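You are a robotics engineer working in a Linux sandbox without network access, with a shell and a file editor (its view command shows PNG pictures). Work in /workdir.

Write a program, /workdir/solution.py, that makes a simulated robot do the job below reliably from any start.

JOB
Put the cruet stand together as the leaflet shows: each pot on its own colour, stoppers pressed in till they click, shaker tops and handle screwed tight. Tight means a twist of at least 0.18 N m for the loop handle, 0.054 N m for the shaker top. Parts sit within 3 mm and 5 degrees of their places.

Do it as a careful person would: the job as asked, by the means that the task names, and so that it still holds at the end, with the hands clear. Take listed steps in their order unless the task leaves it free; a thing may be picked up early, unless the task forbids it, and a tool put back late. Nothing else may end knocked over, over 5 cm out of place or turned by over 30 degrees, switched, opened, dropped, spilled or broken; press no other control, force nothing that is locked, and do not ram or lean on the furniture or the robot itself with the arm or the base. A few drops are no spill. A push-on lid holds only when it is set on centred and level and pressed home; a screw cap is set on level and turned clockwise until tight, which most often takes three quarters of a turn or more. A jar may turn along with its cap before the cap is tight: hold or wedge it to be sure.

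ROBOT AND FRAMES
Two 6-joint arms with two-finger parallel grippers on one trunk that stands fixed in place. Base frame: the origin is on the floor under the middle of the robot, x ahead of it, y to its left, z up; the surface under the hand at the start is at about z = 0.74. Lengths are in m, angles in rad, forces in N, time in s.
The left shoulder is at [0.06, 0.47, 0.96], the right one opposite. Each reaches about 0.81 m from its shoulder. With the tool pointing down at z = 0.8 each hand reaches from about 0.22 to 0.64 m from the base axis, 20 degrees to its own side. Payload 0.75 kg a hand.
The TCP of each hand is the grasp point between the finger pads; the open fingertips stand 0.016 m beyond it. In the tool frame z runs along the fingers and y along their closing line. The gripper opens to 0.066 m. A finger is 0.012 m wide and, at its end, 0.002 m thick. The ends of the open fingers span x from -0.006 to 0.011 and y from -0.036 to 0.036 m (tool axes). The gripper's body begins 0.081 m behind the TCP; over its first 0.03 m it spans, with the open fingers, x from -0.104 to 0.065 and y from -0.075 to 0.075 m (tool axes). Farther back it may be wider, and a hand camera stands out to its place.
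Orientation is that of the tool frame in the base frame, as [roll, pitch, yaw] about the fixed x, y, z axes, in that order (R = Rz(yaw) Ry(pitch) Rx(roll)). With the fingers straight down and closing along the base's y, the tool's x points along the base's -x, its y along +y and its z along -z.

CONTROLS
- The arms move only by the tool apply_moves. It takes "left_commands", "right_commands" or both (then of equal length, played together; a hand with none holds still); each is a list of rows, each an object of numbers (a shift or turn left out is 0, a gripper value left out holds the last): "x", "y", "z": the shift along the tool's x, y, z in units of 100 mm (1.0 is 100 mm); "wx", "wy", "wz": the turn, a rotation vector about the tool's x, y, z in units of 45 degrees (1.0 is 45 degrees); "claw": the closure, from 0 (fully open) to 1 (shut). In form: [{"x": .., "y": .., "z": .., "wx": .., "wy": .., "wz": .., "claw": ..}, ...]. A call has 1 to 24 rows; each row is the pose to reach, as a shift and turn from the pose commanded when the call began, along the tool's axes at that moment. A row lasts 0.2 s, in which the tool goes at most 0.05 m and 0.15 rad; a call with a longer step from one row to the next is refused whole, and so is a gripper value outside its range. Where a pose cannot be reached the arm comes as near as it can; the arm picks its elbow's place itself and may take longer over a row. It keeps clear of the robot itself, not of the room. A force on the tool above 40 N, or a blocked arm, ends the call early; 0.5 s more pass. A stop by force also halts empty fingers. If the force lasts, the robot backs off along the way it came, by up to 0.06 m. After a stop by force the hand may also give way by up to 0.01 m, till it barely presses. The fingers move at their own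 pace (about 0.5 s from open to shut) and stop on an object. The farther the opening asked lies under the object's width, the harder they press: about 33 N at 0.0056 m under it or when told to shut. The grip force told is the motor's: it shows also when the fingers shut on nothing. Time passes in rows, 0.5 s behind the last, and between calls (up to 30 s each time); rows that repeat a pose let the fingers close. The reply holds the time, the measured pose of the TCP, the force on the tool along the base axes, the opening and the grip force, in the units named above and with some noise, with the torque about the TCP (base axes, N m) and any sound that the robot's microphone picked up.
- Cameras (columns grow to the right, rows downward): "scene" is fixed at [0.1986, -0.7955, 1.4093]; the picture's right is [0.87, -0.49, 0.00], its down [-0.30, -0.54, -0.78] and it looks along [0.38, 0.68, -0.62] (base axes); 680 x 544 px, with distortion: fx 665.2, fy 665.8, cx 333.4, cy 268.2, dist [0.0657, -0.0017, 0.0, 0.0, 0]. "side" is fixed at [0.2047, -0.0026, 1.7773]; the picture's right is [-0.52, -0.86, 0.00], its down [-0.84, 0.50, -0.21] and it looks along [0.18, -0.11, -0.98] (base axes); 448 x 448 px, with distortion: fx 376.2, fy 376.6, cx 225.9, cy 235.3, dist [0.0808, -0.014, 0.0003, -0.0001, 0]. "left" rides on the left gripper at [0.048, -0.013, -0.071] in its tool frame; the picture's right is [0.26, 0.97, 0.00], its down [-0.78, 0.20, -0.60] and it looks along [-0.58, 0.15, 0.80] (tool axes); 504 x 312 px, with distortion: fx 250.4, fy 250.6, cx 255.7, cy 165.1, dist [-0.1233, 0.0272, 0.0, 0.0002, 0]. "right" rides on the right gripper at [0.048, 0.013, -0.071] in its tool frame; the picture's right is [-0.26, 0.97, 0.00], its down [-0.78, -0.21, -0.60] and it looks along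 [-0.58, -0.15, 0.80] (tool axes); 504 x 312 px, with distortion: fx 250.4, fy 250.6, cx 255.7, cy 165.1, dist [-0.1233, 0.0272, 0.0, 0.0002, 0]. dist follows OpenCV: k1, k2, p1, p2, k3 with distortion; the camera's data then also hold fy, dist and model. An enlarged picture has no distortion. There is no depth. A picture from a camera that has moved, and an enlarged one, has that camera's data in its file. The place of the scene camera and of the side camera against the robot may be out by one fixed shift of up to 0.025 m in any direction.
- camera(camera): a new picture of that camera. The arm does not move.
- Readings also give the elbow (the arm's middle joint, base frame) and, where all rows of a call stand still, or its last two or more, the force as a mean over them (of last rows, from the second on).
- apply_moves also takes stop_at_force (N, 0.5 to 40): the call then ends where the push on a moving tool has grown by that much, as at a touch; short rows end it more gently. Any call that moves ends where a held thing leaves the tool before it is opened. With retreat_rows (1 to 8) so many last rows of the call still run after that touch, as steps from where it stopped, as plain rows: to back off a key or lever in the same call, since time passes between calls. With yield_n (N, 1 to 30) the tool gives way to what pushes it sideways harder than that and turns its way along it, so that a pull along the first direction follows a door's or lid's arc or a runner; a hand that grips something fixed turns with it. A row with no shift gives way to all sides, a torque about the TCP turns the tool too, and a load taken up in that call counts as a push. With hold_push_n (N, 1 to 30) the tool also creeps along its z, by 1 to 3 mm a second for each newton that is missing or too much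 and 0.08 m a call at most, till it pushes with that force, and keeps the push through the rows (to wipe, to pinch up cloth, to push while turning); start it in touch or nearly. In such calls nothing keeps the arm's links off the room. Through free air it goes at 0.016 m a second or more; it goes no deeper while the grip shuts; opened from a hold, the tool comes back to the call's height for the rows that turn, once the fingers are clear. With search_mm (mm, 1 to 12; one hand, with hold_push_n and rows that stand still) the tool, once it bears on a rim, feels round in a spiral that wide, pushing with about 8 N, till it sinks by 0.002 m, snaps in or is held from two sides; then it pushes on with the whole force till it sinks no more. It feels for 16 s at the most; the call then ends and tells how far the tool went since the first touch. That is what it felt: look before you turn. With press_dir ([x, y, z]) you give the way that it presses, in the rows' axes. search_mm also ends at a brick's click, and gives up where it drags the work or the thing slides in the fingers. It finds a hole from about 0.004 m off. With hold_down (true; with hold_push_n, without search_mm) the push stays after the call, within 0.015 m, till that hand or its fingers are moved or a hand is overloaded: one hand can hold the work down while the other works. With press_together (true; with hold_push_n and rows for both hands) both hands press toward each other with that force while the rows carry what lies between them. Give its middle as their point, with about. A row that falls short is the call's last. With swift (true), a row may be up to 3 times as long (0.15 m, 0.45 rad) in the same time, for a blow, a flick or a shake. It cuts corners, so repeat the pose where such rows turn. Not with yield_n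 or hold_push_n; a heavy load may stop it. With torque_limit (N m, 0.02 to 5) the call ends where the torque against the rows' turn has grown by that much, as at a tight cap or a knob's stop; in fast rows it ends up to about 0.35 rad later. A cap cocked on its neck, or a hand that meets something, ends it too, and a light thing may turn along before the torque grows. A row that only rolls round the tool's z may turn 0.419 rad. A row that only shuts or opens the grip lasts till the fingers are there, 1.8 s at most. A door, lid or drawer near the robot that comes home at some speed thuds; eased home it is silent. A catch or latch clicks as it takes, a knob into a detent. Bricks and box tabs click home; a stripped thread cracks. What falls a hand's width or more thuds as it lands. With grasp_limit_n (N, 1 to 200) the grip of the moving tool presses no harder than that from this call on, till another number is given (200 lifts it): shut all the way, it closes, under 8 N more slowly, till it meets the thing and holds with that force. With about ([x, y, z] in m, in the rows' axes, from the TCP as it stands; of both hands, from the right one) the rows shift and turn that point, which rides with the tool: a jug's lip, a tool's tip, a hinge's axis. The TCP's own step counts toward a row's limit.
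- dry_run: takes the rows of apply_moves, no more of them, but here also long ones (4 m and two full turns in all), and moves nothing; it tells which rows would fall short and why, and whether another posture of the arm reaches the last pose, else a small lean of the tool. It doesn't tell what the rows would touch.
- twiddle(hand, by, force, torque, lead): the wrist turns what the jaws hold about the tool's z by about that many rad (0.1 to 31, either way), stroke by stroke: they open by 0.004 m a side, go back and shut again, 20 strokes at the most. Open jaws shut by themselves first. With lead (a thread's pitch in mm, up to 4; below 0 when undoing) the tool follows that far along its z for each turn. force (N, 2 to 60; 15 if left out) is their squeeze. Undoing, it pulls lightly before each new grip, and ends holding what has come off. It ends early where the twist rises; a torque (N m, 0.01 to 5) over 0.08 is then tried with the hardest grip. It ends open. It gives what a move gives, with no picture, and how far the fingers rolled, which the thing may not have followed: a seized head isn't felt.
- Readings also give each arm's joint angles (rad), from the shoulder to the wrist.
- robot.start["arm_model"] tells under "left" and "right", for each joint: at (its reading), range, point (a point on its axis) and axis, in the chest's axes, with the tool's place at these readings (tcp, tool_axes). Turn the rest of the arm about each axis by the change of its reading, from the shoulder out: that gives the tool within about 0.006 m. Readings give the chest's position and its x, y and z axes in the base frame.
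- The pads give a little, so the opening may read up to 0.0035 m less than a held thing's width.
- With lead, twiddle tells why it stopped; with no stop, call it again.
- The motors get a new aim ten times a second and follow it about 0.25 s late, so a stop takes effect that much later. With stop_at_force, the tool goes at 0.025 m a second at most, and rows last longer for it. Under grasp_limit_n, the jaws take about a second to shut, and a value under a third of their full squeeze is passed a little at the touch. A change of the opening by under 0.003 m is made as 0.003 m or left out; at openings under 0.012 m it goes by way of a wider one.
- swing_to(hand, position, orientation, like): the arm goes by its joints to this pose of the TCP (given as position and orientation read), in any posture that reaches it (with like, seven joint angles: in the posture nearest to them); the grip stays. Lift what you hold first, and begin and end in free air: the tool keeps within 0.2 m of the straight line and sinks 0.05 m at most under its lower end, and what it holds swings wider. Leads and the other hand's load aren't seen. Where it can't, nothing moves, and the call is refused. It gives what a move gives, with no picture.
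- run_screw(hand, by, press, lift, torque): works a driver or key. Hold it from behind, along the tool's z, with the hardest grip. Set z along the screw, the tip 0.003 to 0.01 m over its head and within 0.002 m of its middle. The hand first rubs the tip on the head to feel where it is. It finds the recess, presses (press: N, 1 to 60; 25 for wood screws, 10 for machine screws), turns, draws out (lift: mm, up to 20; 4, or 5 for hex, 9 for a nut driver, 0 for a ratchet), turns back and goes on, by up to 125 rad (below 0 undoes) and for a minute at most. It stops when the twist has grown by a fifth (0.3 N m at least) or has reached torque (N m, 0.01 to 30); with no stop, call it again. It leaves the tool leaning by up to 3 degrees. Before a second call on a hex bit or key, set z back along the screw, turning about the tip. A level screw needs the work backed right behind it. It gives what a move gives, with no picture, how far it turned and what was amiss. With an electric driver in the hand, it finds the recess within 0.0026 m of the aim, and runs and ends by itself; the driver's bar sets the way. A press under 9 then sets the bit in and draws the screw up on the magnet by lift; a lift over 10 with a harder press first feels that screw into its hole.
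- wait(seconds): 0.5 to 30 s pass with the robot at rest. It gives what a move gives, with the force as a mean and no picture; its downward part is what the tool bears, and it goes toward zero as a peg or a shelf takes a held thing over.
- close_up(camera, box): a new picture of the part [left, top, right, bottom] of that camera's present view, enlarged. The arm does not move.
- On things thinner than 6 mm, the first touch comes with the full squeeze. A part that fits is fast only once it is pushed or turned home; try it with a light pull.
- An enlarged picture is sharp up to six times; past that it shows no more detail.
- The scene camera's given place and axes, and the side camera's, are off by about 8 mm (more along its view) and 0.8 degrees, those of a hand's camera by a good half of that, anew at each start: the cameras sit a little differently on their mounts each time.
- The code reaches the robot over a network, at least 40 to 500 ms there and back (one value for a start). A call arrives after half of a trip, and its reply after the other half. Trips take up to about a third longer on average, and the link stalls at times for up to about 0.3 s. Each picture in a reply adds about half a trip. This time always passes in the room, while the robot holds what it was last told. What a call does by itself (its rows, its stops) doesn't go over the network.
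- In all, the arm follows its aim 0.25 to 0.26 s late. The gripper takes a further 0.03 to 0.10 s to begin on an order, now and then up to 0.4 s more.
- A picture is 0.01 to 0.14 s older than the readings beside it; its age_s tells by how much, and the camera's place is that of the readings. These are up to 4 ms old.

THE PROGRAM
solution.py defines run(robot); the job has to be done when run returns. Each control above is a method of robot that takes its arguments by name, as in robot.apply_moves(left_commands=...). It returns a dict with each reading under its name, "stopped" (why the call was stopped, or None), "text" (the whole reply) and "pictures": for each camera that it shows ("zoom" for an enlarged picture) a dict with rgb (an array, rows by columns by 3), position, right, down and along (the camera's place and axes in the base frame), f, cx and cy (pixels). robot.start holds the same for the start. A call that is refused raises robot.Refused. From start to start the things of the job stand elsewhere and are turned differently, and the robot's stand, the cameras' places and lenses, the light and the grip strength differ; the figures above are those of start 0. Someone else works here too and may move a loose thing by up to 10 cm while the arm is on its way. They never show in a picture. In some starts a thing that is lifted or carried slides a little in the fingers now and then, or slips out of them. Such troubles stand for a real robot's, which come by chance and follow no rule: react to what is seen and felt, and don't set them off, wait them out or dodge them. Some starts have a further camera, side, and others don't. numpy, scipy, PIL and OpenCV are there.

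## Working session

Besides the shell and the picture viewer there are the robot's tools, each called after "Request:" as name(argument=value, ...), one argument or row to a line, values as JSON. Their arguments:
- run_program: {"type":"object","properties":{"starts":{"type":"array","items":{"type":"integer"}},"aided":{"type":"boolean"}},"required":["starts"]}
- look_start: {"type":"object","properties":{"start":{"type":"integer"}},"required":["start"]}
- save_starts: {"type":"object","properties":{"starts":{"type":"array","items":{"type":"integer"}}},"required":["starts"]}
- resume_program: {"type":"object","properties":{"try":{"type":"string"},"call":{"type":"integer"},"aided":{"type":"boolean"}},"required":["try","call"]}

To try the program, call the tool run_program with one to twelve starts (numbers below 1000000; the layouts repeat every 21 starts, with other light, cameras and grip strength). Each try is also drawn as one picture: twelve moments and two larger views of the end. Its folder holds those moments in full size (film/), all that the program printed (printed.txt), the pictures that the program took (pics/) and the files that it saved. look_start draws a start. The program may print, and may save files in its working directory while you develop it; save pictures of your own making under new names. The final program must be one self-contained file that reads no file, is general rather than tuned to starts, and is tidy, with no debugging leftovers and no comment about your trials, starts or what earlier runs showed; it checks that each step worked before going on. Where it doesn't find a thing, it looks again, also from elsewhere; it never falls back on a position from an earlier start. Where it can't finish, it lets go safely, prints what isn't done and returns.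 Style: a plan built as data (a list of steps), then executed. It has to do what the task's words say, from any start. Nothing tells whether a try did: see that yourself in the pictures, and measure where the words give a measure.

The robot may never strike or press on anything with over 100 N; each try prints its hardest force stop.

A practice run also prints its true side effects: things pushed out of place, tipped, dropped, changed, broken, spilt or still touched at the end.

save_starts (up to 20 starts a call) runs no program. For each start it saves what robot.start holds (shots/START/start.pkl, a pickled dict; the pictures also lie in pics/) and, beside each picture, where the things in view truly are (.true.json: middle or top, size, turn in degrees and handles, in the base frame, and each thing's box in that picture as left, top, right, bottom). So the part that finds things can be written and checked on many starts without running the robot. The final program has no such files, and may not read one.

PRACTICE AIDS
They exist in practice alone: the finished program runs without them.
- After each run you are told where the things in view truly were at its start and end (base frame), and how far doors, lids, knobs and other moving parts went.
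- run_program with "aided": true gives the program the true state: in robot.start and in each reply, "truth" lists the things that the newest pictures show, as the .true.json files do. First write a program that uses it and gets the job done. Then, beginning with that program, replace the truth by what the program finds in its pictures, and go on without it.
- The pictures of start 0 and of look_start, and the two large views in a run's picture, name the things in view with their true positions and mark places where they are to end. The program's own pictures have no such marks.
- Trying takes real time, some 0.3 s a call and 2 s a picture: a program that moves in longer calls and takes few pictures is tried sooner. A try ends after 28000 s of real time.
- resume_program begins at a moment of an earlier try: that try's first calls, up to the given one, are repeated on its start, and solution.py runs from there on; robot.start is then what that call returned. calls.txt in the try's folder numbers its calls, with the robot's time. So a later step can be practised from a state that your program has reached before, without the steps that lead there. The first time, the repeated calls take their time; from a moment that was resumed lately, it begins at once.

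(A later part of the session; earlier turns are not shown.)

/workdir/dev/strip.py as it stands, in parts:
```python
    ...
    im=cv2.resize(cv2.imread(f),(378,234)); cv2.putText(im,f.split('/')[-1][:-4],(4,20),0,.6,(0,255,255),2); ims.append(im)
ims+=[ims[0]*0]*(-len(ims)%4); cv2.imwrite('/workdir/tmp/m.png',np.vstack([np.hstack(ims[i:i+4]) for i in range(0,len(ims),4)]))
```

```bash
cd /workdir; cat src/f_scout.py
```

```text
from f_bench import *

# ------------------------------------------------------------------- finding

# The postures from which each hand looks over the table, as arguments of station().
STATIONS = ((0.25, 15, 1.08, 0, 0), (0.45, 60, 1.05, 0, 55), (0.58, 52, 1.0, 30, 140), (0.6, 15, 1.0, 30, 140),
            (0.42, 35, 1.02, 30, 140))
LYING = ('stopper', 'handle')
# Large things are looked for first, so that their parts are not taken for small ones.
WAVES = (('rest', 'gallery', 'cruet'), ('shaker', 'crock', 'liner', 'lid', 'collar', 'top', 'handle'), ('stopper',))


def lies(T):
    return 0.3 < lean(T) < 2.8


def level(T, shape):
    """The pose nearest to T in which the shape rests on the bare table."""
    rest = min(shape.rests(), key=lambda rest: abs(lean(rest) - lean(T)))
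    flat = pose((*carry(T, shape.middle[None])[0, :2], TABLE), EZ * heading(T[:3, 2 if lies(T) else 0])) @ rest
    roll = heading((np.linalg.inv(flat) @ T)[:3, 0])
    return flat @ spin(EZ, roll if shape.round else np.pi * round(roll / np.pi))


def tipped(T, shape):
    """Whether the shape leans in a way in which it does not rest by itself."""
    return abs(lean(T) - lean(level(T, shape))) > 14 * DEG


def propped(T, shape, rest):
    """The pose in which the shape comes to lie where T is, with the wooden rest under a part of it."""
    for _ in range(2):
        points, middle = carry(T, shape.points), carry(T, shape.middle[None])[0]
        local = carry(np.linalg.inv(rest.pose), points) / MM
        ground = BOARD[0, 2] * (np.abs(local[:, :2]) < BOARD[0, :2] - 1).all(1)
        for x, radius, height in KNOBS:
            ground[np.hypot(local[:, 0] - x, local[:, 1]) < radius - 1] = height
        planes = ConvexHull(np.c_[(points - middle)[:, :2], TABLE + ground * MM - points[:, 2]]).equations
        planes = planes[planes[:, 2] >= min(0.7, planes[:, 2].max())]
        a, b, _, d = max(planes / planes[:, 2:3], key=lambda plane: plane[3])
        T = pose(middle - d * EZ, (-b, a, 0)) @ pose(-middle) @ T
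    return T


def attitudes(kind, upset):
    """For each way in which a kind may lie, its poses over the origin.

    With upset at 0 that is the usual way, at 1 any way that it rests in, at 2 also leaning on something."""
    shape = SHAPES[kind]
    rests = [rest for rest in shape.rests() if (lies(rest) if kind in LYING else lean(rest) < 0.3)
             or upset and (kind != 'collar' or lies(rest))]
    if upset > 1 and not shape.flat:
        rests += [shape.leaning(angle * DEG) for angle in (20, 37, 55, 72, 90, 108, 130, 155)]
    for rest in rests:
        span = 2 * np.pi if lies(rest) or kind == 'rest' else np.pi / 3 if kind in ('base', 'gallery') else 0
        count = int(span * shape.radius / (5.5 * MM)) + 1
        yield spin(EZ, np.arange(count) * span / count) @ rest


def seen_as(thing, T):
    return thing.shape.polished() if thing.kind == 'top' or thing.kind == 'handle' and lies(T) else thing.shape


def guises(thing):
    return [thing.shape] + [thing.shape.polished()] * (thing.kind in ('top', 'handle'))


def standout(views, shape, poses, colour):
    """How much more of this colour the shape has at each pose than the table round it."""
    halo = carry(poses, shape.middle[None]) + spin(EZ, AZIMUTHS[::4])[:, :3, 0] * (shape.radius + 0.008)
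    around_it = 0 if colour in ('metal', 'white') else tinted(views, halo, colour).mean(-1)
    return tinted(views, carry(poses, shape.core), colour).mean(-1) - 0.6 * around_it


class Scout(Bench):
    """Finding the things, and the arms' own errors."""

    def survey(self):
        """Look over the whole table with both hand cameras, and find every thing."""
        views = []
        self.forget()
        for arm in self.arms:
            arm.jaws(OPEN)
            arm.lift(max(0, 1.02 - arm.tool[2, 3]), 0.04)
            arm.follow(station(arm, *PARKED))
        for arm in self.arms:
            for place in STATIONS:
                arm.follow(station(arm, *place))
                views += [self.wide(arm), self.zoom(arm, (0, 0, 252, 156)), self.zoom(arm, (252, 0, 504, 156))]
            arm.follow(station(arm, *PARKED))
        views += self.calibrate(self.spot_base(views[::3]))
        self.identify([view.refresh() for view in views])
        self.adjust(views)
        self.fence()
        self.search([thing.middle for thing in self.standing()], views)
        self.fence()

    def spot_base(self, views, least=0.08):
        """The base's rough pose, from whichever single picture shows it best."""
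        shape, found = self.base.shape, []
        wells = np.array([np.add(around(k), (0, 0, 14)) for k in range(6)]) * MM
        for pot in self.standing():
            if pot.fitted and pot.guide.kind == 'gallery':
                wells[WELLS.index(pot.colour)] += pot.shape.middle
        for view in views:
            for score, T in zip(*Atlas([view], 3 * MM).peaks(shape, next(attitudes('base', 0))[::2], 3)):
                match = np.array([tinted([view], carry(T, wells), colour) for colour in WELLS])
                for k in range(6):
                    found.append((score * np.roll(match, -k, 1).diagonal().mean(), T @ spin(EZ, k * np.pi / 3)))
        log('base', *sorted((round(float(s), 2) for s, _ in found), reverse=True)[:8])
        score, T = max(found, key=lambda entry: entry[0])
        if score < least:
            raise Trouble('the base is not to be seen')
        return T

    def calibrate(self, T):
        """Find both arms' errors from pictures of the base, taken in very different postures."""
        self.base.pose, self.back = T, T[0, 3] + 0.1
        shape, spot, views = self.base.shape, Spot(T, (0.05, 0.05, 0.3 * MM, 0.002, 0.002, 0.2)), []
        for arm in self.arms:
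            qs, _ = self.viewpoints(arm, T[:3, 3] + 0.017 * EZ, 0.3, 4000)
            tools = arm.place(qs)
            qs = qs[(tools[:, 2, 3] > 0.9) & (tools[:, 0, 3] < T[0, 3] - 0.03) & (np.abs(qs[:, 3]) < 1.4)]
            if len(qs) < 6:
                raise Trouble('the %s hand cannot get a view of the base' % arm.side)
            chosen = [qs[:, 5].argmax()]
            while len(chosen) < 6:
                unlike = np.linalg.norm((qs[:, None] - qs[chosen]) * (3, 1, 1, 1.5, 1.5, 1), axis=2)
                chosen.append(unlike.min(1).argmax())
            for count, q in enumerate(sorted(qs[chosen], key=lambda q: q[5])):
                self.go(arm, q)
                reach = 0.032 / (1 + count) ** 0.7
                start = spot.pose if count else self.spot_base([self.wide(arm)])
                views.append(self.photo(arm, carry(start, shape.skin), reach))
                doubt = leeway(start, start, reach / MM / 2, reach / MM / 10)
                turns = AZIMUTHS[:5] * 0.4 - 8 * DEG if count < 2 else np.zeros(1)
                start = slide(views[-1], shape, start @ spin(EZ, turns), doubt, 0.04)[0][1]
                fit = Fit(views[-1], shape, Fit(views[-1], shape, start, doubt, reach=5 * MM).pose, doubt, prior=start)
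                self.rig.add(spot, fit)
                self.rig.solve()
            self.park(arm)
        for _ in range(2):
            self.rig.sights = []
            fits = [Fit(view.refresh(), shape, spot.pose, leeway(T, T, 4, 0.7), reach=2 * MM) for view in views]
            for fit in fits:
                self.rig.add(spot, fit)
            self.rig.solve()
        log('calibrate', np.array([fit.support for fit in fits]), self.rig.misfit, spot.pose[:3, 3], *[a.errors / np.r_[[DEG] * 6, [MM] * 6, [DEG] * 3] for a in self.arms])
        if sum(fit.support < 0.3 or misfit > 40 for fit, misfit in zip(fits, self.rig.misfit)) > 1:
            raise Trouble('the pictures of the base do not agree')
        self.base.pose = spot.pose
        self.balance(views)
        return views

    def balance(self, views):
        """Take each camera's colour cast from the bare metal between the wells."""
        plate = np.array([around(k + 0.5, radius) + 12 * EZ for k in range(6) for radius in (28, 76)]) * MM
        points = carry(self.base.pose, plate)[None]
        for arm in self.arms:
            tints = [sample(view.tints, view.project(points))[0] for view in views if view.arm is arm]
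            arm.cast = (np.median(tints, (0, 1)) - TINTS['metal']) * (1, 1, 0)

    def adjust(self, views):
        """Sharpen the arms' errors with all the standing things, and then the things' poses."""
        self.rig.sights, spots = [], {}
        for thing in self.standing():
            if not lies(thing.pose):
                T, shape = level(thing.pose, thing.shape), seen_as(thing, thing.pose)
                spots[thing] = Spot(T, (0.05, 0.05, 0.3 * MM, 0.002, 0.002, 0.1))
                others, doubt = self.others(None, thing), leeway(T, T, (3, 3, 2), 0.5)
                for view in views:
                    if view.focal[0] > 300 and view.clear(view.project(thing.middle), 15):
                        for _, start in slide(view, shape, [T], doubt, 4 * MM, others):
                            fit = Fit(view, shape, start, doubt, others, reach=2 * MM)
                            if fit.share > 0.6 and fit.support > 0.4:
                                self.rig.add(spots[thing], fit)
        self.rig.solve(3)
        views = [view.refresh() for view in views]
        for thing in self.standing():
            if thing in spots:
                thing.pose = spots[thing].pose
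            else:
                thing.pose = self.examine(views, thing, level(thing.pose, thing.shape))[0]

    def search(self, clues, views=(), fallen=False):
        """Look from ever new places, nearest the clues first, till every thing is known beyond doubt."""
        views, sought = list(views), [thing for thing in self.things.values() if thing.pose is None or thing.doubtful]
        places = block(np.arange(230, 800, 25), np.arange(-700, 701, 25), (1000 * TABLE + 15,))
        likely = np.exp(-np.linalg.norm((places[:, None] - clues)[..., :2], axis=2).min(1) / 0.07)
        checked = np.full((1, 3), np.inf)
        for turn in range(7):
            doubtful = [thing for thing in sought if thing.pose is not None and thing.doubtful]
            fresh = [thing for thing in doubtful if np.linalg.norm(checked - thing.middle, axis=1).min() > 0.02]
            log('search', turn, 'missing', [t.name for t in self.missing()], 'doubtful', [(t.name, round(t.sup, 2), t in fresh) for t in doubtful])
            if not (fresh or self.missing() or doubtful and turn < 2):
                break
            for arm in self.arms:
                if arm.gap < 0.05 and room(carry(arm.tool, hand_skin(OPEN)[0]), 0, self.solids()) > 0.01:
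                    arm.jaws(OPEN)
            for thing in fresh:
                checked = np.vstack([checked, thing.middle])
                views += self.close_views(thing)
            for _ in range(2 if self.missing() or not fresh else 0):
                wanted = likely * np.exp(-sum(np.minimum(view.merit(places), 1) for view in views))
                near = np.linalg.norm(places - places[wanted.argmax()], axis=1) < 0.09
                arm = self.vantage(places[near], wanted[near], views[-1:])
                views += [self.photo(arm, places[near], 0.02), self.wide(arm)]
            self.identify(views, fallen * (1 + (turn > 0)), checked, 7 + turn)
        for thing in sought:
            thing.doubtful = False
        if self.missing():
            raise Trouble('the %s is nowhere to be seen' % self.missing()[0].name)

    def vantage(self, places, wanted, earlier):
        """Bring a camera to where it sees most of the wanted places, away from the earlier views; returns its arm."""
        others, options = self.others(None), []
        for arm in self.arms:
            qs, costs = self.viewpoints(arm, places.mean(0), 0.2 + 0.7 * np.ptp(places, axis=0).max() ** 1.2)
            for q, cost in zip(qs[:20], costs):
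                lens = View(arm.first_picture, arm, q - arm.offset)
                seen = lens.merit(places) * lens.unhidden(places + 0.012 * unit(lens.eye - places), others)
                fresh = min([1] + [np.linalg.norm(view.eye - lens.eye) / 0.15 for view in earlier])
                options.append((np.sum(wanted * seen) * fresh / (4 + cost + 0.3 * np.abs(q - arm.q).max()), arm, q))
        for _, arm, q in sorted(options, key=lambda option: -option[0])[:6]:
            try:
                self.way(arm, q)
            except Trouble:
                continue
            self.make_way(arm)
            self.go(arm, q)
            return arm
        raise Trouble('there is no place to look from')

    def close_views(self, thing, border=0.02):
        """Enlarged pictures of a thing from two sides."""
        views, core = [], carry(thing.pose, thing.shape.core)
        for _ in range(2):
            views.append(self.photo(self.vantage(core, 1, views), core, border))
        return views

    def inspect(self, thing, lifts=(0,)):
        """The pose and support of a thing that is about where it is thought to be, tipped, or a lift higher."""
        views, others, middle, found = self.close_views(thing), self.others(None, thing), pose(thing.middle), []
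        yaws = np.zeros(1) if thing.shape.round else np.arange(-40, 41, 20 if thing.kind == 'handle' else 8) * DEG
        upright = [T for lift in lifts for T in raised(thing.pose, lift) @ spin(EZ, yaws)]
        tips = pose(turn=[around(i, 10 * DEG) for i in range(6)] + [around(i / 2, 20 * DEG) for i in range(12)])
        askew = list(middle @ tips @ np.linalg.inv(middle) @ raised(thing.pose, lifts[-1] / 2))
        for shape in guises(thing):
            slid = [slide(view, shape, upright + askew, leeway(thing.pose, middle, (5, 5, 0.5), 0.1), 9 * MM, others)
                    for view in views]
            for T in upright + [T for best in slid for _, T in best[:3]]:
                found.append((*triangulate(views, shape, T, leeway(T, middle, 2.5, (2, 2, 10)), others), shape))
        T, support, shape = max(found, key=lambda entry: entry[1])
        T, support = self.vetted(views, thing, T, support)
        log('inspect', thing.name, '%.2f' % support, 'P' * shape.shiny, (T - thing.pose)[:3, 3] * 1e3, gap_between(thing.pose, T)[3:] / DEG)
        [self.note(view, thing, T, shape, prior=thing.pose, how='inspect') for view in views]  # dev
        return T, support

    def vetted(self, views, thing, T, support):
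        """A fit's pose and support, tested against the two ways in which an outline can fit and still be wrong.

        A thing on a neck may be gone and leave only the neck's edges, and a tumbled thing may lie end for end."""
        def evidence(thing, T, others):
            doubt = leeway(T, pose(carry(T, thing.shape.middle[None])[0]), 2, 2)
            fits = [Fit(view, seen_as(thing, T), T, doubt, others) for view in views]
            return np.mean([(fit.support - 0.45) * fit.length for fit in fits])

        guide, turned = thing.guide, T @ pose(2 * thing.shape.middle, np.pi * EY)
        others = self.others(None, thing, guide)
        if guide and guide.shape.round and guide.fitted and np.linalg.norm((T - thing.seat)[:3, 3]) < 0.008:
            bare = evidence(guide, guide.pose, others) - evidence(guide, guide.pose, others + [(thing.shape, T)])
            log('    bare %.0f' % bare)
            if bare > 8 + 80 * max(0, support - 0.6):
                return T, 0
        if thing.strayed and thing.shape.round and thing.kind != 'collar':
            others = self.others(views[0].arm, thing)
            log('    either way %.0f %.0f' % (evidence(thing, T, others), evidence(thing, turned, others)))
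            if evidence(thing, turned, others) > max(evidence(thing, T, others), 0) + 5:
                return turned, support
        return T, support

    def facing(self, gallery):
        """The gallery's pose, after its wide rings have been told from its narrow ones in two close pictures."""
        views, others = self.close_views(gallery, 0.01), self.others(None, gallery)
        turns = gallery.pose @ spin(EZ, AZIMUTHS[::6])
        supports = [triangulate(views, gallery.shape, T, leeway(T, T, 1.5, (0.5, 0.5, 2)), others)[1] for T in turns]
        log('facing', np.array(supports))
        return turns[np.argmax(supports)]

    def find_base(self):
        """Find the base anew, and with it all that is fitted on it."""
        base, views = self.base, []
        for _ in range(2):
            arm = self.vantage(base.skin, 1, views)
            views += [self.photo(arm, base.skin, 0.02), self.wide(arm)]
        found, built_on = [], self.things['collar'].fitted
        for T in [self.spot_base(views[1::2], 0 if built_on else 0.08), base.pose][:1 + built_on]:
            self.shift_stand(T)
            T, support = triangulate(views, base.shape, T, leeway(T, T, (5, 5, 0.3), (0.1, 0.1, 4)),
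                                     self.others(None, base), (6 * MM, 3 * MM, 2 * MM))
            found.append((support + 0.05 * len(found), T))
        support, T = max(found, key=lambda entry: entry[0])
        log('find_base', support, T[:3, 3], heading(T[:3, 0]) / DEG)
        if support < 0.3:
            raise Lost(base)
        self.shift_stand(level(T, base.shape))

    def shift_stand(self, T):
        shift = T @ np.linalg.inv(self.base.pose)
        for thing in self.standing():
            if thing.fitted or thing is self.base:
                thing.pose = shift @ thing.pose

    def identify(self, views, upset=0, checked=(), depth=7):
        """Give a pose to each missing or doubtful thing; more is asked at places that were seen from close by."""
        guesses = {thing: thing.pose for thing in self.standing() if thing.doubtful}
        for thing in guesses:
            thing.pose = None
        beds = [self.things['rest'] for thing in self.missing() if thing.kind in LYING]
        atlas = Atlas(views, known=self.others(None, *beds))
        for wave in WAVES:
            found = []
            for kind in wave:
                things = [thing for thing in self.missing() if thing.kind == kind]
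                starts = [guesses[thing] for thing in things if thing in guesses]
                for poses in attitudes(kind, upset) if things else ():
                    count = len(things) + (3 if tipped(poses[0], SHAPES[kind]) else depth)
                    starts += self.candidates(views, things, *atlas.peaks(SHAPES[kind], poses, 300), count)
                for T, support in (self.examine(views, things[0], start) for start in starts):
                    tints = [tinted(views, carry(T, thing.shape.core), thing.colour).mean() for thing in things]
                    found += [(support * tint ** 0.5, thing, T) for thing, tint in zip(things, tints)]
            for merit, thing, T in sorted(found, key=lambda entry: -entry[0]):
                points = carry(T, np.vstack([thing.shape.skin, thing.shape.core]))
                close = any(np.linalg.norm(place - points.mean(0)) < 0.03 for place in checked)
                least = 0.2 if thing.kind == 'handle' else 0.38 if close and thing.colour != 'metal' else 0.27
                if thing.pose is None and merit > least and self.vacant(points) and self.borne(T, thing.shape):
                    sure = 0.55 if upset and thing.colour == 'metal' and not close else 0.43
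                    thing.pose, thing.doubtful = T, merit < sure
                    thing.sup = merit; log('  found', thing.name, '%.2f' % merit, thing.middle * 1e3, '%.0f' % (lean(T) / DEG))  # dev

    def candidates(self, views, things, scores, poses, count):
        """The likeliest of these poses for things that are all of one kind."""
        shape, picks = things[0].shape, set()
        footprints = carry(poses, shape.core)[:, :, None] * (1, 1, 0)
        scores = scores * (self.vacant(footprints, *[self.things['rest']] * (things[0].kind in LYING)).mean(1) > 0.7)
        if self.field is not None:
            scores = scores * np.exp(-outside(self.field, footprints.mean((1, 2))).clip(0.02, 0.1) / 0.08)
        for thing in things:
            ranks = scores * standout(views, shape, poses, thing.colour)
            picks |= {k for k in np.argsort(-ranks)[:count] if ranks[k] > 0.3 * ranks.max()}
        return [poses[k] for k in picks]

    def borne(self, T, shape):
        """Whether the shape can stay at T, resting on the table alone or leaning on a known thing."""
        return not tipped(T, shape) or room(carry(T, shape.skin), 0, self.solids()) < 8 * MM

    def vacant(self, points, *skip):
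        """Whether each set of points lies neither in nor under a known thing."""
        lifted = np.maximum(points, (-9, -9, TABLE + 3.6 * MM))
        return room(lifted, 0, self.solids(*skip)) > -2.5 * MM

    def examine(self, views, thing, T):
        """Fit a thing that seems to be at T in the pictures that show it best; returns its pose and support."""
        shape, others, rest = seen_as(thing, T), self.others(None, thing), self.things['rest']
        skin = carry(T, shape.skin)
        merits = [np.mean(view.merit(skin) * view.unhidden(skin, others)) for view in views]
        chosen = []
        for k in np.argsort(merits)[::-1]:
            if merits[k] > 0.15 * max(merits) and all(np.linalg.norm(views[k].eye - v.eye) > 0.02 for v in chosen):
                chosen.append(views[k])
        middle = pose(carry(T, shape.middle[None])[0])
        starts = T @ spin(EZ, AZIMUTHS[::6]) if thing.kind == 'gallery' else [T]
        shifts, turns = (3, 3, 0.7), (1, 1, 2 if thing.kind in ('gallery', 'rest') else 0.1)
        if lies(T) and chosen:
            yaws = AZIMUTHS[::2] if shape.radius < 0.04 else np.array([0, -5, 5, -10, 10]) * DEG
            starts, turns = list(middle @ spin(EZ, yaws) @ np.linalg.inv(middle) @ T), (2, 2, 8)
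            if abs(lean(T) - lean(level(T, shape))) > 8 * DEG:
                shifts, turns = 3, 8
            on_rest = rest.pose is not None and room(skin[None], 0, solids_of(rest.shape, rest.pose)) < 6 * MM
            if on_rest:
                slopes = pose(shape.middle, np.array([-40, -20, 20, 40] * shape.round)[:, None] * DEG * EY)
                starts += [propped(start, shape, rest) for start in starts] + [
                    raised(start @ slope @ pose(-shape.middle), 5 * MM) for start in starts for slope in slopes]
            reach = 0.02 if thing.kind == 'collar' else 0.012
            slid = slide(chosen[0], shape, starts, leeway(T, middle, (5, 5, 0.1), 0.1), reach, others)
            starts = [start for _, start in slid[:5]] or [T]
            if on_rest:
                rolls = spin(EZ, np.array([0] if shape.round else [0, -0.3, 0.3]))
                starts, turns = [T for start in starts for T in propped(start, shape, rest) @ rolls], 6
        found = []
        for start in starts:
            doubt = leeway(start, pose(carry(start, shape.middle[None])[0]), shifts, turns)
            found.append(triangulate(chosen[:3], shape, start, doubt, others))
        return max(found, key=lambda entry: entry[1])
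```

```bash
cd /workdir; cat > dev/mont.py <<'EOF'
"""mont.py RUN a b [cols] : montage of the program's pictures with call numbers in a..b -> tmp/m.png"""
import sys,glob,cv2,numpy as np
a,b=int(sys.argv[2]),int(sys.argv[3]); c=int(sys.argv[4]) if sys.argv[4:] else 3
fs=sorted((int(f.split('/')[-1].split('_')[0]),f) for f in glob.glob(f'/workdir/runs/{sys.argv[1]}/pics/*.png'))
ims=[]
for n,f in fs:
    if a<=n<=b:
        im=cv2.resize(cv2.imread(f),(504,312)); cv2.putText(im,f.split('/')[-1][:-4],(4,20),0,.7,(0,255,255),2); ims.append(im)
ims+=[np.zeros_like(ims[0])]*(-len(ims)%c)
cv2.imwrite('/workdir/tmp/m.png',np.vstack([np.hstack(ims[i:i+c]) for i in range(0,len(ims),c)])); print(len(ims))
EOF
cp tmp/m.png tmp/ends41.png; python3 dev/mont.py 041_start231 1140 1180; sed -n 1140,1176p runs/041_start231/calls.txt | tr '\n' ';'
```

```text
9
1140 1538.0 s apply_moves;1141 1539.1 s apply_moves;1142 1540.4 s apply_moves;1143 1541.7 s wait;1144 1541.9 s close_up;1145 1544.3 s apply_moves;1146 1548.0 s apply_moves;1147 1549.2 s wait;1148 1549.4 s close_up;1149 1551.4 s wait;1150 1551.6 s camera;1151 1553.0 s apply_moves;1152 1553.8 s apply_moves;1153 1554.9 s apply_moves;1154 1555.8 s apply_moves;1155 1556.8 s apply_moves;1156 1557.9 s apply_moves;1157 1560.4 s apply_moves;1158 1561.3 s apply_moves;1159 1562.5 s apply_moves;1160 1563.4 s apply_moves;1161 1564.8 s apply_moves;1162 1565.8 s apply_moves;1163 1567.3 s apply_moves;1164 1568.9 s apply_moves;1165 1570.1 s wait;1166 1570.2 s close_up;1167 1571.5 s wait;1168 1571.7 s camera;1169 1573.7 s apply_moves;1170 1574.8 s wait;1171 1575.0 s close_up;1172 1576.2 s wait;1173 1576.4 s camera;1174 1587.8 s apply_moves;1175 1589.0 s wait;1176 1589.2 s close_up;
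```

View /workdir/tmp/m.png

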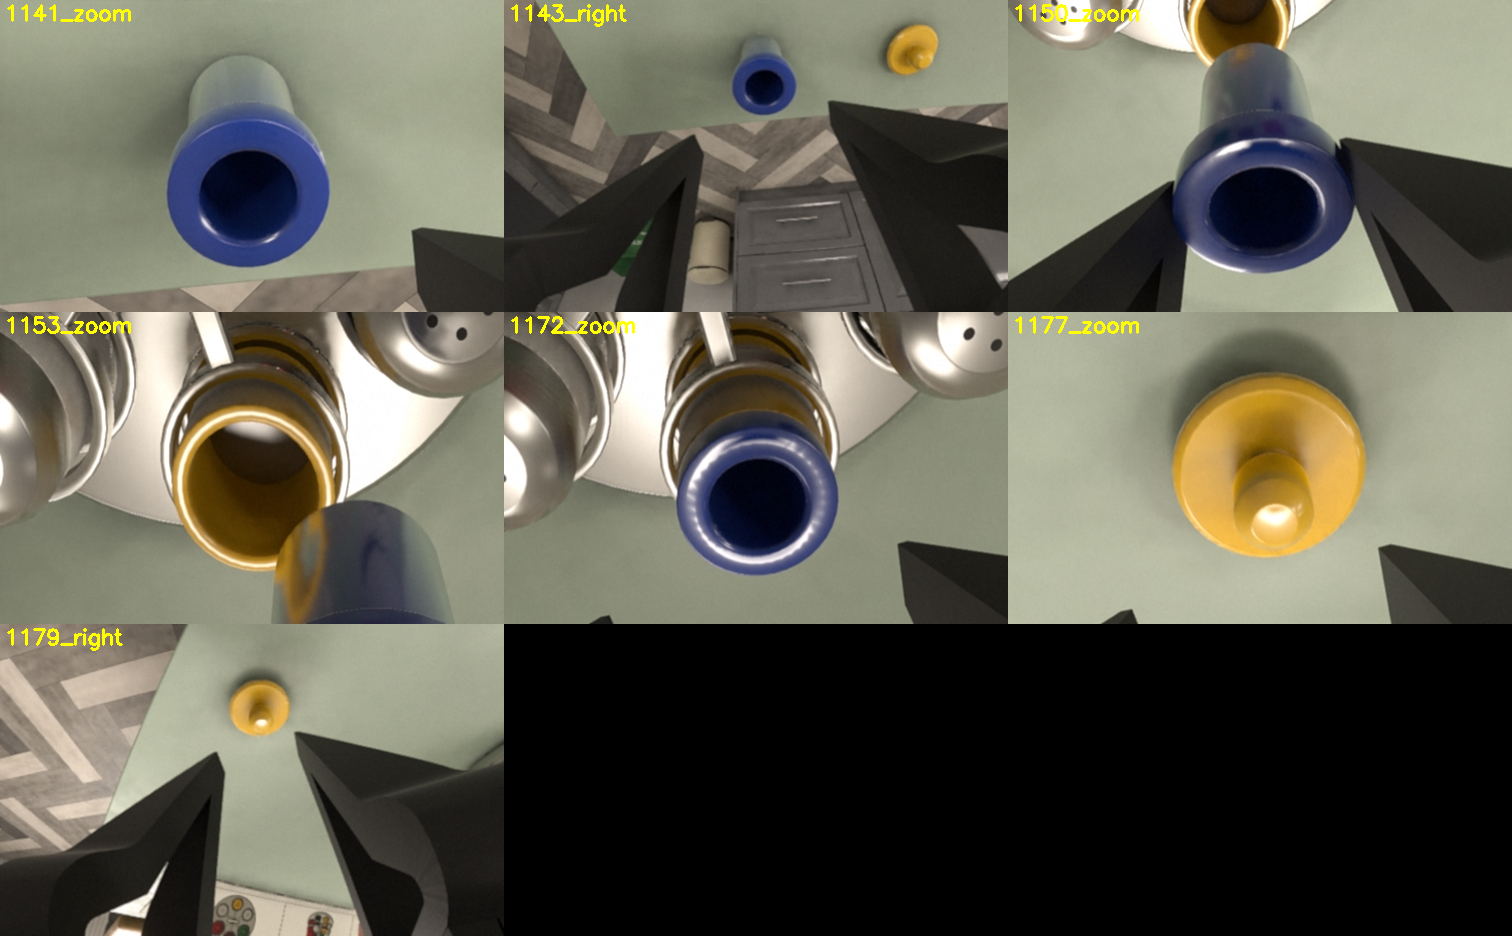

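```bash
cd /workdir; python3 dev/mont.py 041_start231 1200 1250
```

```text
12
```

View /workdir/tmp/m.png

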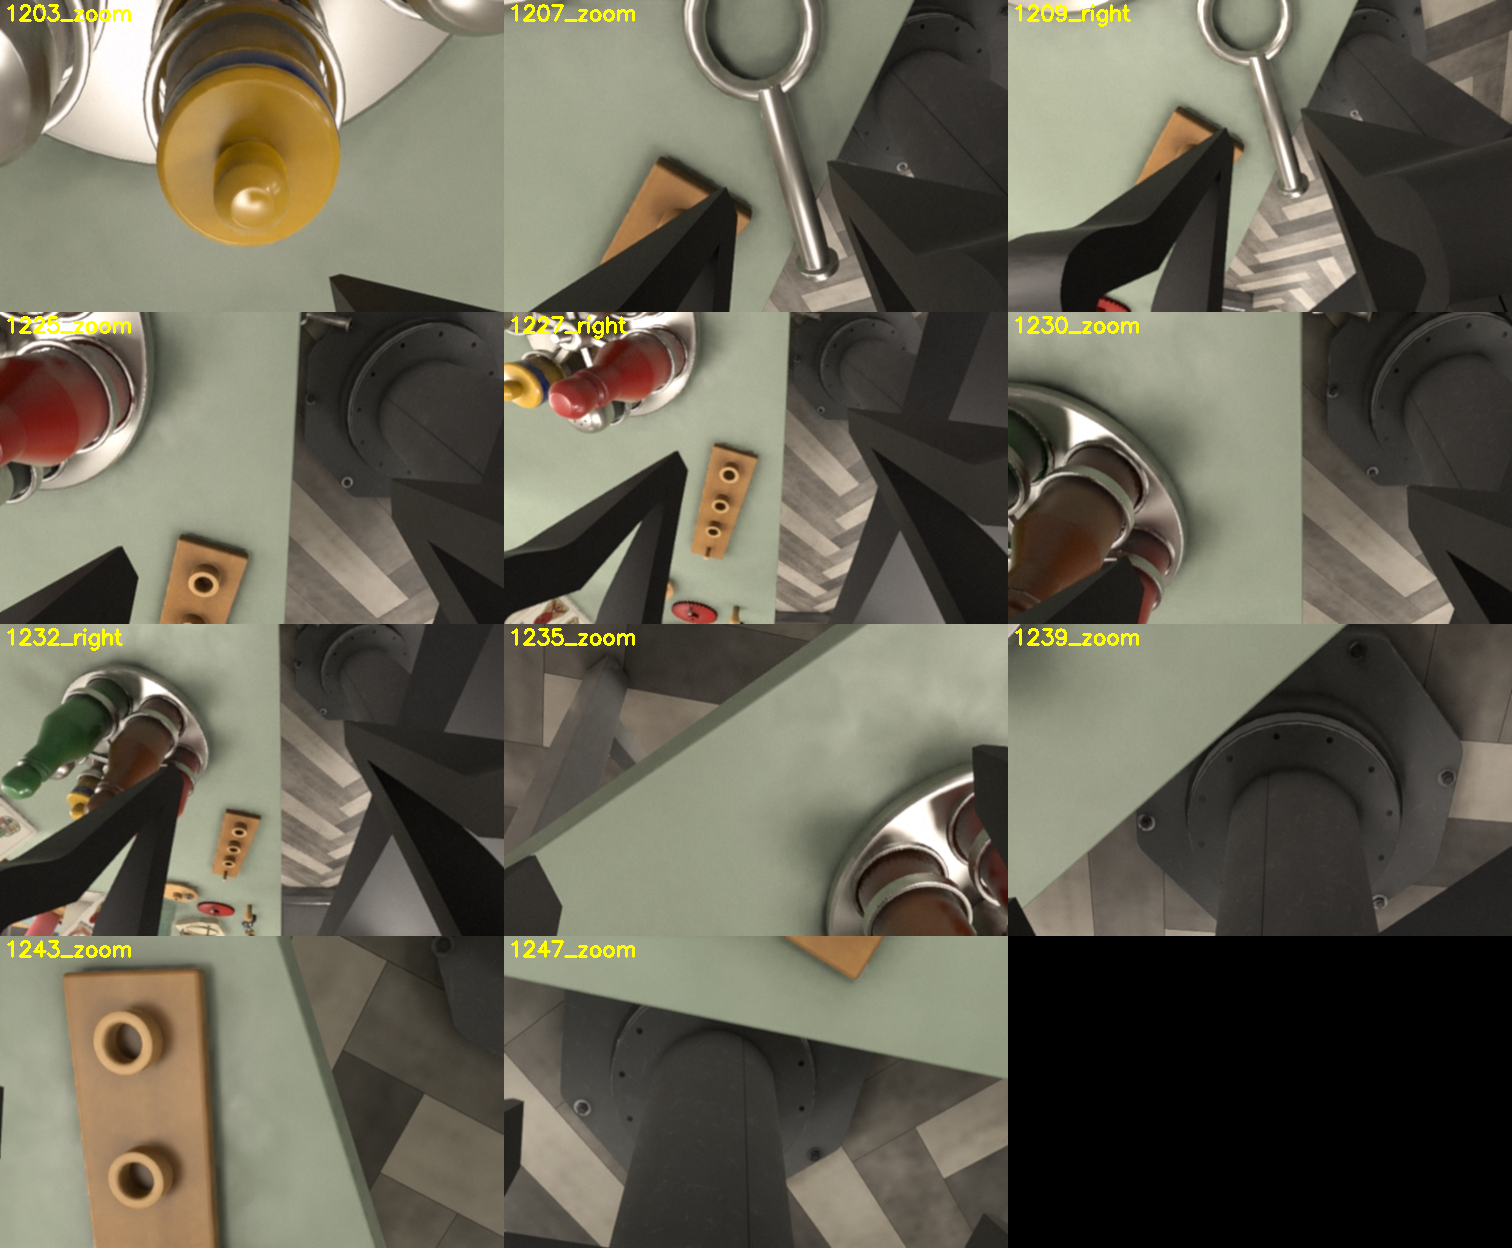

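```bash
cd /workdir; cat > solution.py <<'EOF'
def run(robot):
    print(robot.start['text'][:1500])
    robot.camera(camera='scene'); robot.camera(camera='right')
EOF
cat src/e_plan.py src/f_bench.py
```

```text
from d_view import *


# ------------------------------------------------------------------ planning

class Thing:
    """A part of the kit or of its surroundings; pose is None while it is not known where it is."""

    def __init__(self, name, kind, colour):
        self.name, self.kind, self.colour, self.shape = name, kind, colour, SHAPES[kind]
        self.pose = None
        self.doubtful = self.strayed = self.stuck = self.fitted = self.fast = False
        self.host = self.guide = self.socket = self.entry = None

    @property
    def seat(self):
        """Where the thing belongs on its host."""
        return self.host.pose @ pose(self.socket)

    @property
    def mouth(self):
        """Where the thing is when, on its way down, it first meets its guide."""
        return self.guide.pose @ pose((*self.socket[:2], self.entry + (self.seat - self.guide.pose)[2, 3]))

    @property
    def middle(self):
        return carry(self.pose, self.shape.middle[None])[0]

    @property
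    def skin(self):
        return carry(self.pose, self.shape.skin)


def block(xs, ys, zs):
    return np.stack(np.meshgrid(xs, ys, zs), -1).reshape(-1, 3) * MM


BODY_SKIN = np.vstack([block((-19, 19), np.linspace(-75, 75, 9), (-76, -110)),
                       block((0,), np.linspace(-66, 66, 8), (-76,)),
                       block((38, 62), (-22, 0, 22), (-68, -100)),
                       block((-104, -83, -62, -41), (-24, 0, 24), (-81,)),
                       block((-104,), (-24, 24), (-105, -130)),
                       block((-40, 40), (-40, 40), (-135, -170, -210))])
# The robot's own trunk, and the plinth under it, whose straight front is taken as part of a very wide circle.
ROBOT = np.array([rod((0, 0, 0), (0, 0, 1500), 150), rod((-20000, 0, 0), (-20000, 0, 845), 20188)])


def hand_skin(gap):
    """Points on the gripper, and the distance that each is to keep."""
    finger = FINGER_SKIN + (0, gap / 2, 0)
    points = np.vstack([finger, finger * (1, -1, 1), BODY_SKIN])
    return points, np.interp(points[:, 2], (-0.1, -0.06, 0.01), (0.008, 0.002, 0))


def solids_of(shape, T):
    return np.hstack([carry(T, shape.solids[:, :3]), shape.solids[:, 3:6] @ T[:3, :3].T, shape.solids[:, 6:]])


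def room(points, keep, solids, horizon=0.04):
    """For each set of points (sets x points x 3), how far it stays from the solids, up to horizon."""
    flat = points.reshape(-1, 3)
    free = np.full(len(flat), horizon)
    for start, axis, (r0, z0, dr, dz) in zip(solids[:, :3], solids[:, 3:6], solids[:, 6:]):
        middle, extent = start + axis * (z0 + dz / 2), np.abs(axis) * dz / 2 + max(r0, r0 + dr) + horizon
        near = np.flatnonzero(np.abs(flat[:, 0] - middle[0]) < extent[0])
        near = near[(np.abs(flat[near, 1:] - middle[1:]) < extent[1:]).all(1)]
        if len(near):
            away = flat[near] - middle
            z = away @ axis
            side = np.sqrt(np.abs((away * away).sum(1) - z * z)) - r0 - dr * np.clip(z / dz + 0.5, 0, 1)
            end = np.abs(z) - dz / 2
            distance = np.where((side > 0) & (end > 0), np.hypot(side, end), np.maximum(side, end))
            free[near] = np.minimum(free[near], distance)
    return (free.reshape(points.shape[:-1]) - keep).min(-1)


def ease(q):
    """How far the joints are from their limits, from a stretched elbow and from a straight wrist."""
    limits = np.minimum(q - JOINT_LOW, JOINT_HIGH - q).min(-1)
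    return np.minimum(limits, np.minimum(q[..., 2] - 0.45, q[..., 4] - 0.2))


class Space:
    """What a hand keeps clear of: solids, a ground that rises where nothing is known, and poses that have failed."""

    def __init__(self, solids, ground, shunned):
        self.solids, self.ground, self.shunned = np.vstack([ROBOT, solids]), ground, shunned

    def headroom(self, points, keep):
        return (points[..., 2] - self.ground(points) - keep).min(-1)


def burden(arm, tools, gap, space, rise=0.03, caution=2):
    """Cost of standing at each of these tool poses; infinite where the arm cannot or the hand would touch."""
    q = arm.solve(tools)
    margin = np.minimum(ease(q), ease(arm.solve(raised(tools, rise))))
    cost = np.full(margin.shape, np.inf)
    able = margin > 0
    skin, keep = hand_skin(gap)
    able[able] = space.headroom(carry(tools[able], skin), caution * keep) > 0.8 * MM
    able[able] = room(carry(tools[able], BODY_SKIN - 0.03 * EZ), 0.008, ROBOT) > 0
    clearance = room(carry(tools[able], skin), keep, space.solids, 0.025)
    cost[able] = np.where(clearance > 0, 3 * np.exp(-margin[able] / 0.15) + 3 * np.exp(-np.abs(clearance) / 0.003)
                          + 0.05 * q[able][..., 3] ** 2 + 0.02 * q[able][..., 5] ** 2, np.inf)
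    for failed in space.shunned if able.any() else ():
        cost[able] += 5 * np.exp(-((gap_between(failed, tools[able]) / np.repeat([0.03, 0.6], 3)) ** 2).sum(-1))
    return cost


def route(arm, start, goal, space, load):
    """Joint angles that lead from start to goal, up, over and down again."""
    skin, keep = hand_skin(arm.gap)
    skin, keep = np.vstack([skin, load]), np.r_[keep, np.zeros(len(load))]

    def clearance(points):
        return np.minimum(room(points, keep, space.solids), space.headroom(points, keep))

    def ladder(q):
        rungs = [q]
        for above in arm.solve(raised(arm.place(q), np.arange(1, 6) * 0.028)):
            if ease(above) < -0.05 or np.abs(above - rungs[-1]).max() > 0.5:
                break
            rungs.append(above)
        return rungs + [rungs[-1] - (0, 0.1 * k, 0, 0, 0, 0) for k in range(1, 8)]

    up, down = ladder(start), ladder(goal)
    for i, j in sorted(np.ndindex(len(up), len(down)), key=lambda pair: sum(pair) + 0.2 * abs(pair[0] - pair[1])):
        ends = carry(arm.place([up[i], down[j]]), skin)
        length = max(np.linalg.norm(ends[1] - ends[0], axis=1).max(), 0.15 * np.abs(up[i] - down[j]).max())
        if ends[..., 2].min() < TABLE + min(0.115, 0.6 * length) or clearance(ends).min() <= 0:
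            continue
        share = np.linspace(0, 1, int(length / 0.012) + 3)
        wanted = np.minimum(0.022, (clearance(ends) + 0.5 * length * np.stack([share, 1 - share], 1)).min(1) - 2 * MM)
        if (clearance(carry(arm.place(up[i] + share[:, None] * (down[j] - up[i])), skin)) > wanted).all():
            return np.array(up[1:i + 1] + down[j::-1])
    raise Trouble('there is no free way for the %s arm' % arm.side)
from e_plan import *

# ----------------------------------------------------------------- the bench

# The name, kind and colour of each thing.
KIT = (('base', 'base', 'metal'), ('collar', 'collar', 'metal'), ('gallery', 'gallery', 'metal'),
       ('oil cruet', 'cruet', 'green'), ('vinegar cruet', 'cruet', 'brown'), ('sauce cruet', 'cruet', 'red'),
       ('oil stopper', 'stopper', 'green'), ('vinegar stopper', 'stopper', 'brown'),
       ('sauce stopper', 'stopper', 'red'), ('salt shaker', 'shaker', 'white'), ('pepper shaker', 'shaker', 'black'),
       ('first top', 'top', 'metal'), ('second top', 'top', 'metal'), ('crock', 'crock', 'yellow'),
       ('liner', 'liner', 'blue'), ('lid', 'lid', 'yellow'), ('handle', 'handle', 'metal'), ('rest', 'rest', 'wood'))
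PARKED = (0.25, -15, 1.08, 0, 0)
OPEN = 0.066


def station(arm, distance, azimuth, height, tilt, roll):
    """Joint angles for a tool pose given around the shoulder, in degrees and mirrored for the left arm."""
    mirror = 1 if arm.side == 'right' else -1
    azimuth = mirror * azimuth * DEG
    point = SHOULDER[arm.side] * (1, 1, 0) + (distance * np.cos(azimuth), distance * np.sin(azimuth), height)
    return arm.solve(tool_pose(point, azimuth, tilt * DEG, mirror * roll * DEG))


def hull_of(points):
    """The sides of an outline round the points: outward normals, and how far out each side lies."""
    normals = spin(EZ, np.arange(24) * np.pi / 12)[:, :2, 0]
    return normals, (points @ normals.T).max(0)


def outside(hull, points):
    return (points[..., :2] @ hull[0].T - hull[1]).max(-1)


class Bench:
    """The arms, what is known of the things on the table, and the ways to look at them."""

    def __init__(self, robot):
        self.robot = robot
        self.arms = [Arm(robot, side) for side in SHOULDER]
        self.things = {name: Thing(name, kind, colour) for name, kind, colour in KIT}
        self.base = self.things['base']
        self.dice, self.failures, self.attempt, self.shunned = np.random.default_rng(0), 0, np.eye(4), []
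        self.forget()

    def forget(self):
        self.rig, self.back = Rig(self.arms), 0.8
        self.field = self.spread = self.court = None
        for thing in self.things.values():
            thing.pose = None
        for arm in self.arms:
            arm.errors = np.zeros(15)

    def missing(self):
        return [thing for thing in self.things.values() if thing.pose is None]

    def standing(self, *skip):
        held = [arm.load for arm in self.arms]
        return [t for t in self.things.values() if t.pose is not None and t not in skip and t not in held]

    def solids(self, *skip):
        return np.vstack([np.zeros((0, 10))] + [solids_of(t.shape, t.pose) for t in self.standing(*skip)])

    def space(self, *skip):
        return Space(self.solids(*skip), self.ground, self.shunned)

    def fence(self):
        """Take the patch that the kit is spread over as the only part of the table that is known to be clear."""
        self.field = hull_of(np.array([thing.middle[:2] for thing in self.standing()]))
        self.spread = np.vstack([thing.skin for thing in self.standing()])
        self.widen()

    def widen(self):
        """Let the hands come down over that patch, and also wherever a thing has rolled to."""
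        points = np.vstack([self.spread] + [thing.skin for thing in self.standing()])[:, :2]
        self.court, self.back = hull_of(np.vstack([points, points * (0, 1)])), points[:, 0].max()

    def table(self, radius):
        """Places on the table where a disc of this radius lies within the patch."""
        places = block(np.arange(250, 750, 12), np.arange(-700, 700, 12), (1000 * TABLE,))
        return places[outside(self.field, places) < -radius]

    def ground(self, points):
        beyond = 0.13 if self.court is None else outside(self.court, points)
        unknown = max([0] + [2 * thing.shape.middle[2] + 0.005 for thing in self.missing() if thing.kind != 'handle'])
        wall = np.clip(2.5 * (points[..., 0] - self.back - 0.03), 0, 0.35)
        return TABLE + np.maximum(np.clip(1.2 * (beyond - 0.03), unknown, 0.15), wall)

    def others(self, arm, *skip):
        shown = [(t.shape, t.pose) for t in self.standing(*skip)]
        return shown + ([(arm.load.shape, arm.tool @ arm.hold)] if arm and arm.load and arm.load not in skip else [])

    def way(self, arm, goal):
        space, load = self.space(), carry(arm.hold, arm.load.shape.skin) if arm.load else np.zeros((0, 3))
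        try:
            return route(arm, arm.q, goal, space, load)
        except Trouble:
            via = station(arm, *PARKED)
            return np.vstack([route(arm, arm.q, via, space, load), route(arm, via, goal, space, load)])

    def go(self, arm, goal):
        stopped = arm.follow(self.way(arm, goal))
        if stopped or np.linalg.norm((arm.tool - arm.place(goal))[:3, 3]) > 0.024:
            raise Trouble('the %s arm was held up on its way' % arm.side)

    def park(self, arm):
        goal = station(arm, *PARKED)
        if np.abs(goal - arm.q).max() > 0.15:
            self.go(arm, goal)

    def make_way(self, arm):
        for other in self.arms:
            if other is not arm and not other.load:
                self.park(other)

    def note(self, view, thing, T, shape, **more):  # dev
        self.robot.note('fit', name=thing.name, pose=T, errors=view.arm.errors.copy(), q=view.reading, gap=view.gap, side=view.arm.side, others=[(t.kind, t.pose) for t in self.standing(thing)], shiny=shape.shiny, pic=view.number, told=view.arm.told_mount, **more)  # dev

    def wide(self, arm):
        arm.call('wait', seconds=0.5)
        return View(self.robot.camera(camera=arm.side)['pictures'][arm.side], arm)

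    def zoom(self, arm, box):
        return View(self.robot.close_up(camera=arm.side, box=[int(edge) for edge in box])['pictures']['zoom'], arm)

    def photo(self, arm, points, border=0.0):
        """An enlarged picture that takes in these points."""
        arm.call('wait', seconds=0.5)
        lens = View(arm.first_picture, arm, arm.reading)
        uv, pad = lens.project(points), border / lens.pixel(points.mean(0)) + 3
        low, high = np.clip(uv.min(0) - pad, 0, lens.size), np.clip(uv.max(0) + pad, 0, lens.size)
        half = np.maximum((high - low) / 2, 24)
        middle = np.clip((low + high) / 2, half, lens.size - half)
        return self.zoom(arm, np.round(np.r_[middle - half, middle + half]))

    def viewpoints(self, arm, point, distance, count=1500):
        """Joint angles from which the camera has the point in free sight, and what each costs."""
        draw = self.dice.uniform
        tools = tool_pose(np.zeros((count, 3)), heading(point - arm.shoulder) + draw(-1.3, 1.3, count),
                          draw(0, 1, count) ** 2, draw(-np.pi, np.pi, count))
        sight = arm.mount[:3, :3] @ unit((0, -0.26, 1))
        aim = arm.mount[:3, 3] + sight * draw(0.9, 1.15, (count, 1)) * distance
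        tools[:, :3, 3] = point - np.einsum('nij,nj->ni', tools[:, :3, :3], aim)
        tools = tools[(tools[:, :3, :3] @ sight)[:, 2] < -0.55]
        cost = burden(arm, raised(tools, -0.02), arm.gap + 0.02, self.space(), 0.02)
        return arm.solve(tools[np.isfinite(cost)]), cost[np.isfinite(cost)]
```

Request:
resume_program(
  try="041_start231",
  call=1157,
)

```text
start 231: the program ran to its end; ended at 1561 s after 2 calls; force stops 0; side effects: cruet handle on the floor; picture: runs/042_start231/film.png
truly, at the start (base frame, m): cruet base middle [0.631, -0.092, 0.777], turned 91.0 degrees; spacer collar middle [0.356, -0.363, 0.755], turned -88.0 degrees; ring gallery middle [0.549, 0.096, 0.75], turned 93.0 degrees; oil cruet middle [0.598, -0.263, 0.794], turned -116.0 degrees; vinegar cruet middle [0.577, -0.342, 0.794], turned -126.0 degrees; sauce cruet middle [0.711, -0.421, 0.794], turned -6.0 degrees; salt shaker middle [0.634, -0.421, 0.77], turned 70.0 degrees; mustard crock middle [0.494, -0.359, 0.766], turned -59.0 degrees; mustard liner middle [0.421, -0.42, 0.765], turned 39.0 degrees; mustard lid middle [0.528, -0.423, 0.753], turned -69.0 degrees; pepper shaker middle [0.691, -0.294, 0.77], turned 60.0 degrees; loop handle middle [0.306, -0.06, 0.747], turned 34.0 degrees; oil stopper middle [0.364, 0.24, 0.75], turned 133.0 degrees; vinegar stopper middle [0.291, 0.032, 0.75], turned -155.0 degrees; sauce stopper middle [0.307, 0.184, 0.75], turned -41.0 degrees; shaker top middle [0.443, -0.28, 0.75], turned 12.0 degrees
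truly, at the end (base frame, m): cruet base middle [0.445, -0.155, 0.777], turned 124.0 degrees; spacer collar middle [0.445, -0.155, 0.767], turned 157.0 degrees; ring gallery middle [0.444, -0.156, 0.792], turned 124.0 degrees; oil cruet middle [0.449, -0.211, 0.806], turned -104.0 degrees; vinegar cruet middle [0.399, -0.187, 0.806], turned -62.0 degrees; sauce cruet middle [0.394, -0.13, 0.806], turned -2.0 degrees; salt shaker middle [0.495, -0.18, 0.782], turned -97.0 degrees; mustard crock middle [0.492, -0.123, 0.778], turned -76.0 degrees; mustard liner middle [0.493, -0.123, 0.787], turned 153.0 degrees; mustard lid middle [0.492, -0.124, 0.819], turned -84.0 degrees; pepper shaker middle [0.441, -0.1, 0.782], turned 43.0 degrees; loop handle middle [0.208, -0.156, 0.043], turned -135.0 degrees; oil stopper middle [0.449, -0.211, 0.867], turned -114.0 degrees; vinegar stopper middle [0.399, -0.187, 0.867], turned 118.0 degrees; sauce stopper middle [0.394, -0.13, 0.867], turned 138.0 degrees; shaker top middle [0.495, -0.18, 0.814], turned -32.0 degrees
clock: 1560.4
left_position: [0.2973, 0.5389, 1.0797]
left_orientation: [3.079, -0.028, -2.943]
left_force: [0.4, 0.4, -0.5]
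left_torque: [0.0, 0.04, 0.01]
left_finger_gap: 0.0283
left_finger_force: 0.1
left_joint angles: [-0.23, -0.351, 0.0, 1.866, -0.065, 1.653, -0.038]
left_elbow: [0.014, 0.4591, 1.262]
right_position: [0.3162, -0.0858, 0.888]
right_orientation: [3.059, 0.063, -1.183]
right_force: [1.0, 0.9, -0.5]
right_torque: [-0.01, 0.04, 0.01]
right_finger_gap: 0.0
right_finger_force: 25.7
right_joint angles: [0.941, 0.476, 0.0, 1.478, 0.101, 1.225, -1.056]
right_elbow: [0.1722, -0.3161, 1.1992]
right joints allow a turn about the tool's z of: [4.014, -1.92]
chest position: [0.0, -0.0001, 0.9599]
chest axes: [[1.0, 0.0, 0.0], [0.0, 1.0, 0.0], [0.0, 0.0, 1.0]]
heard: thud, thud, thud
stopped in row 6 (right hand): the held thing left the tool; the commanded pose is now the measured one
```

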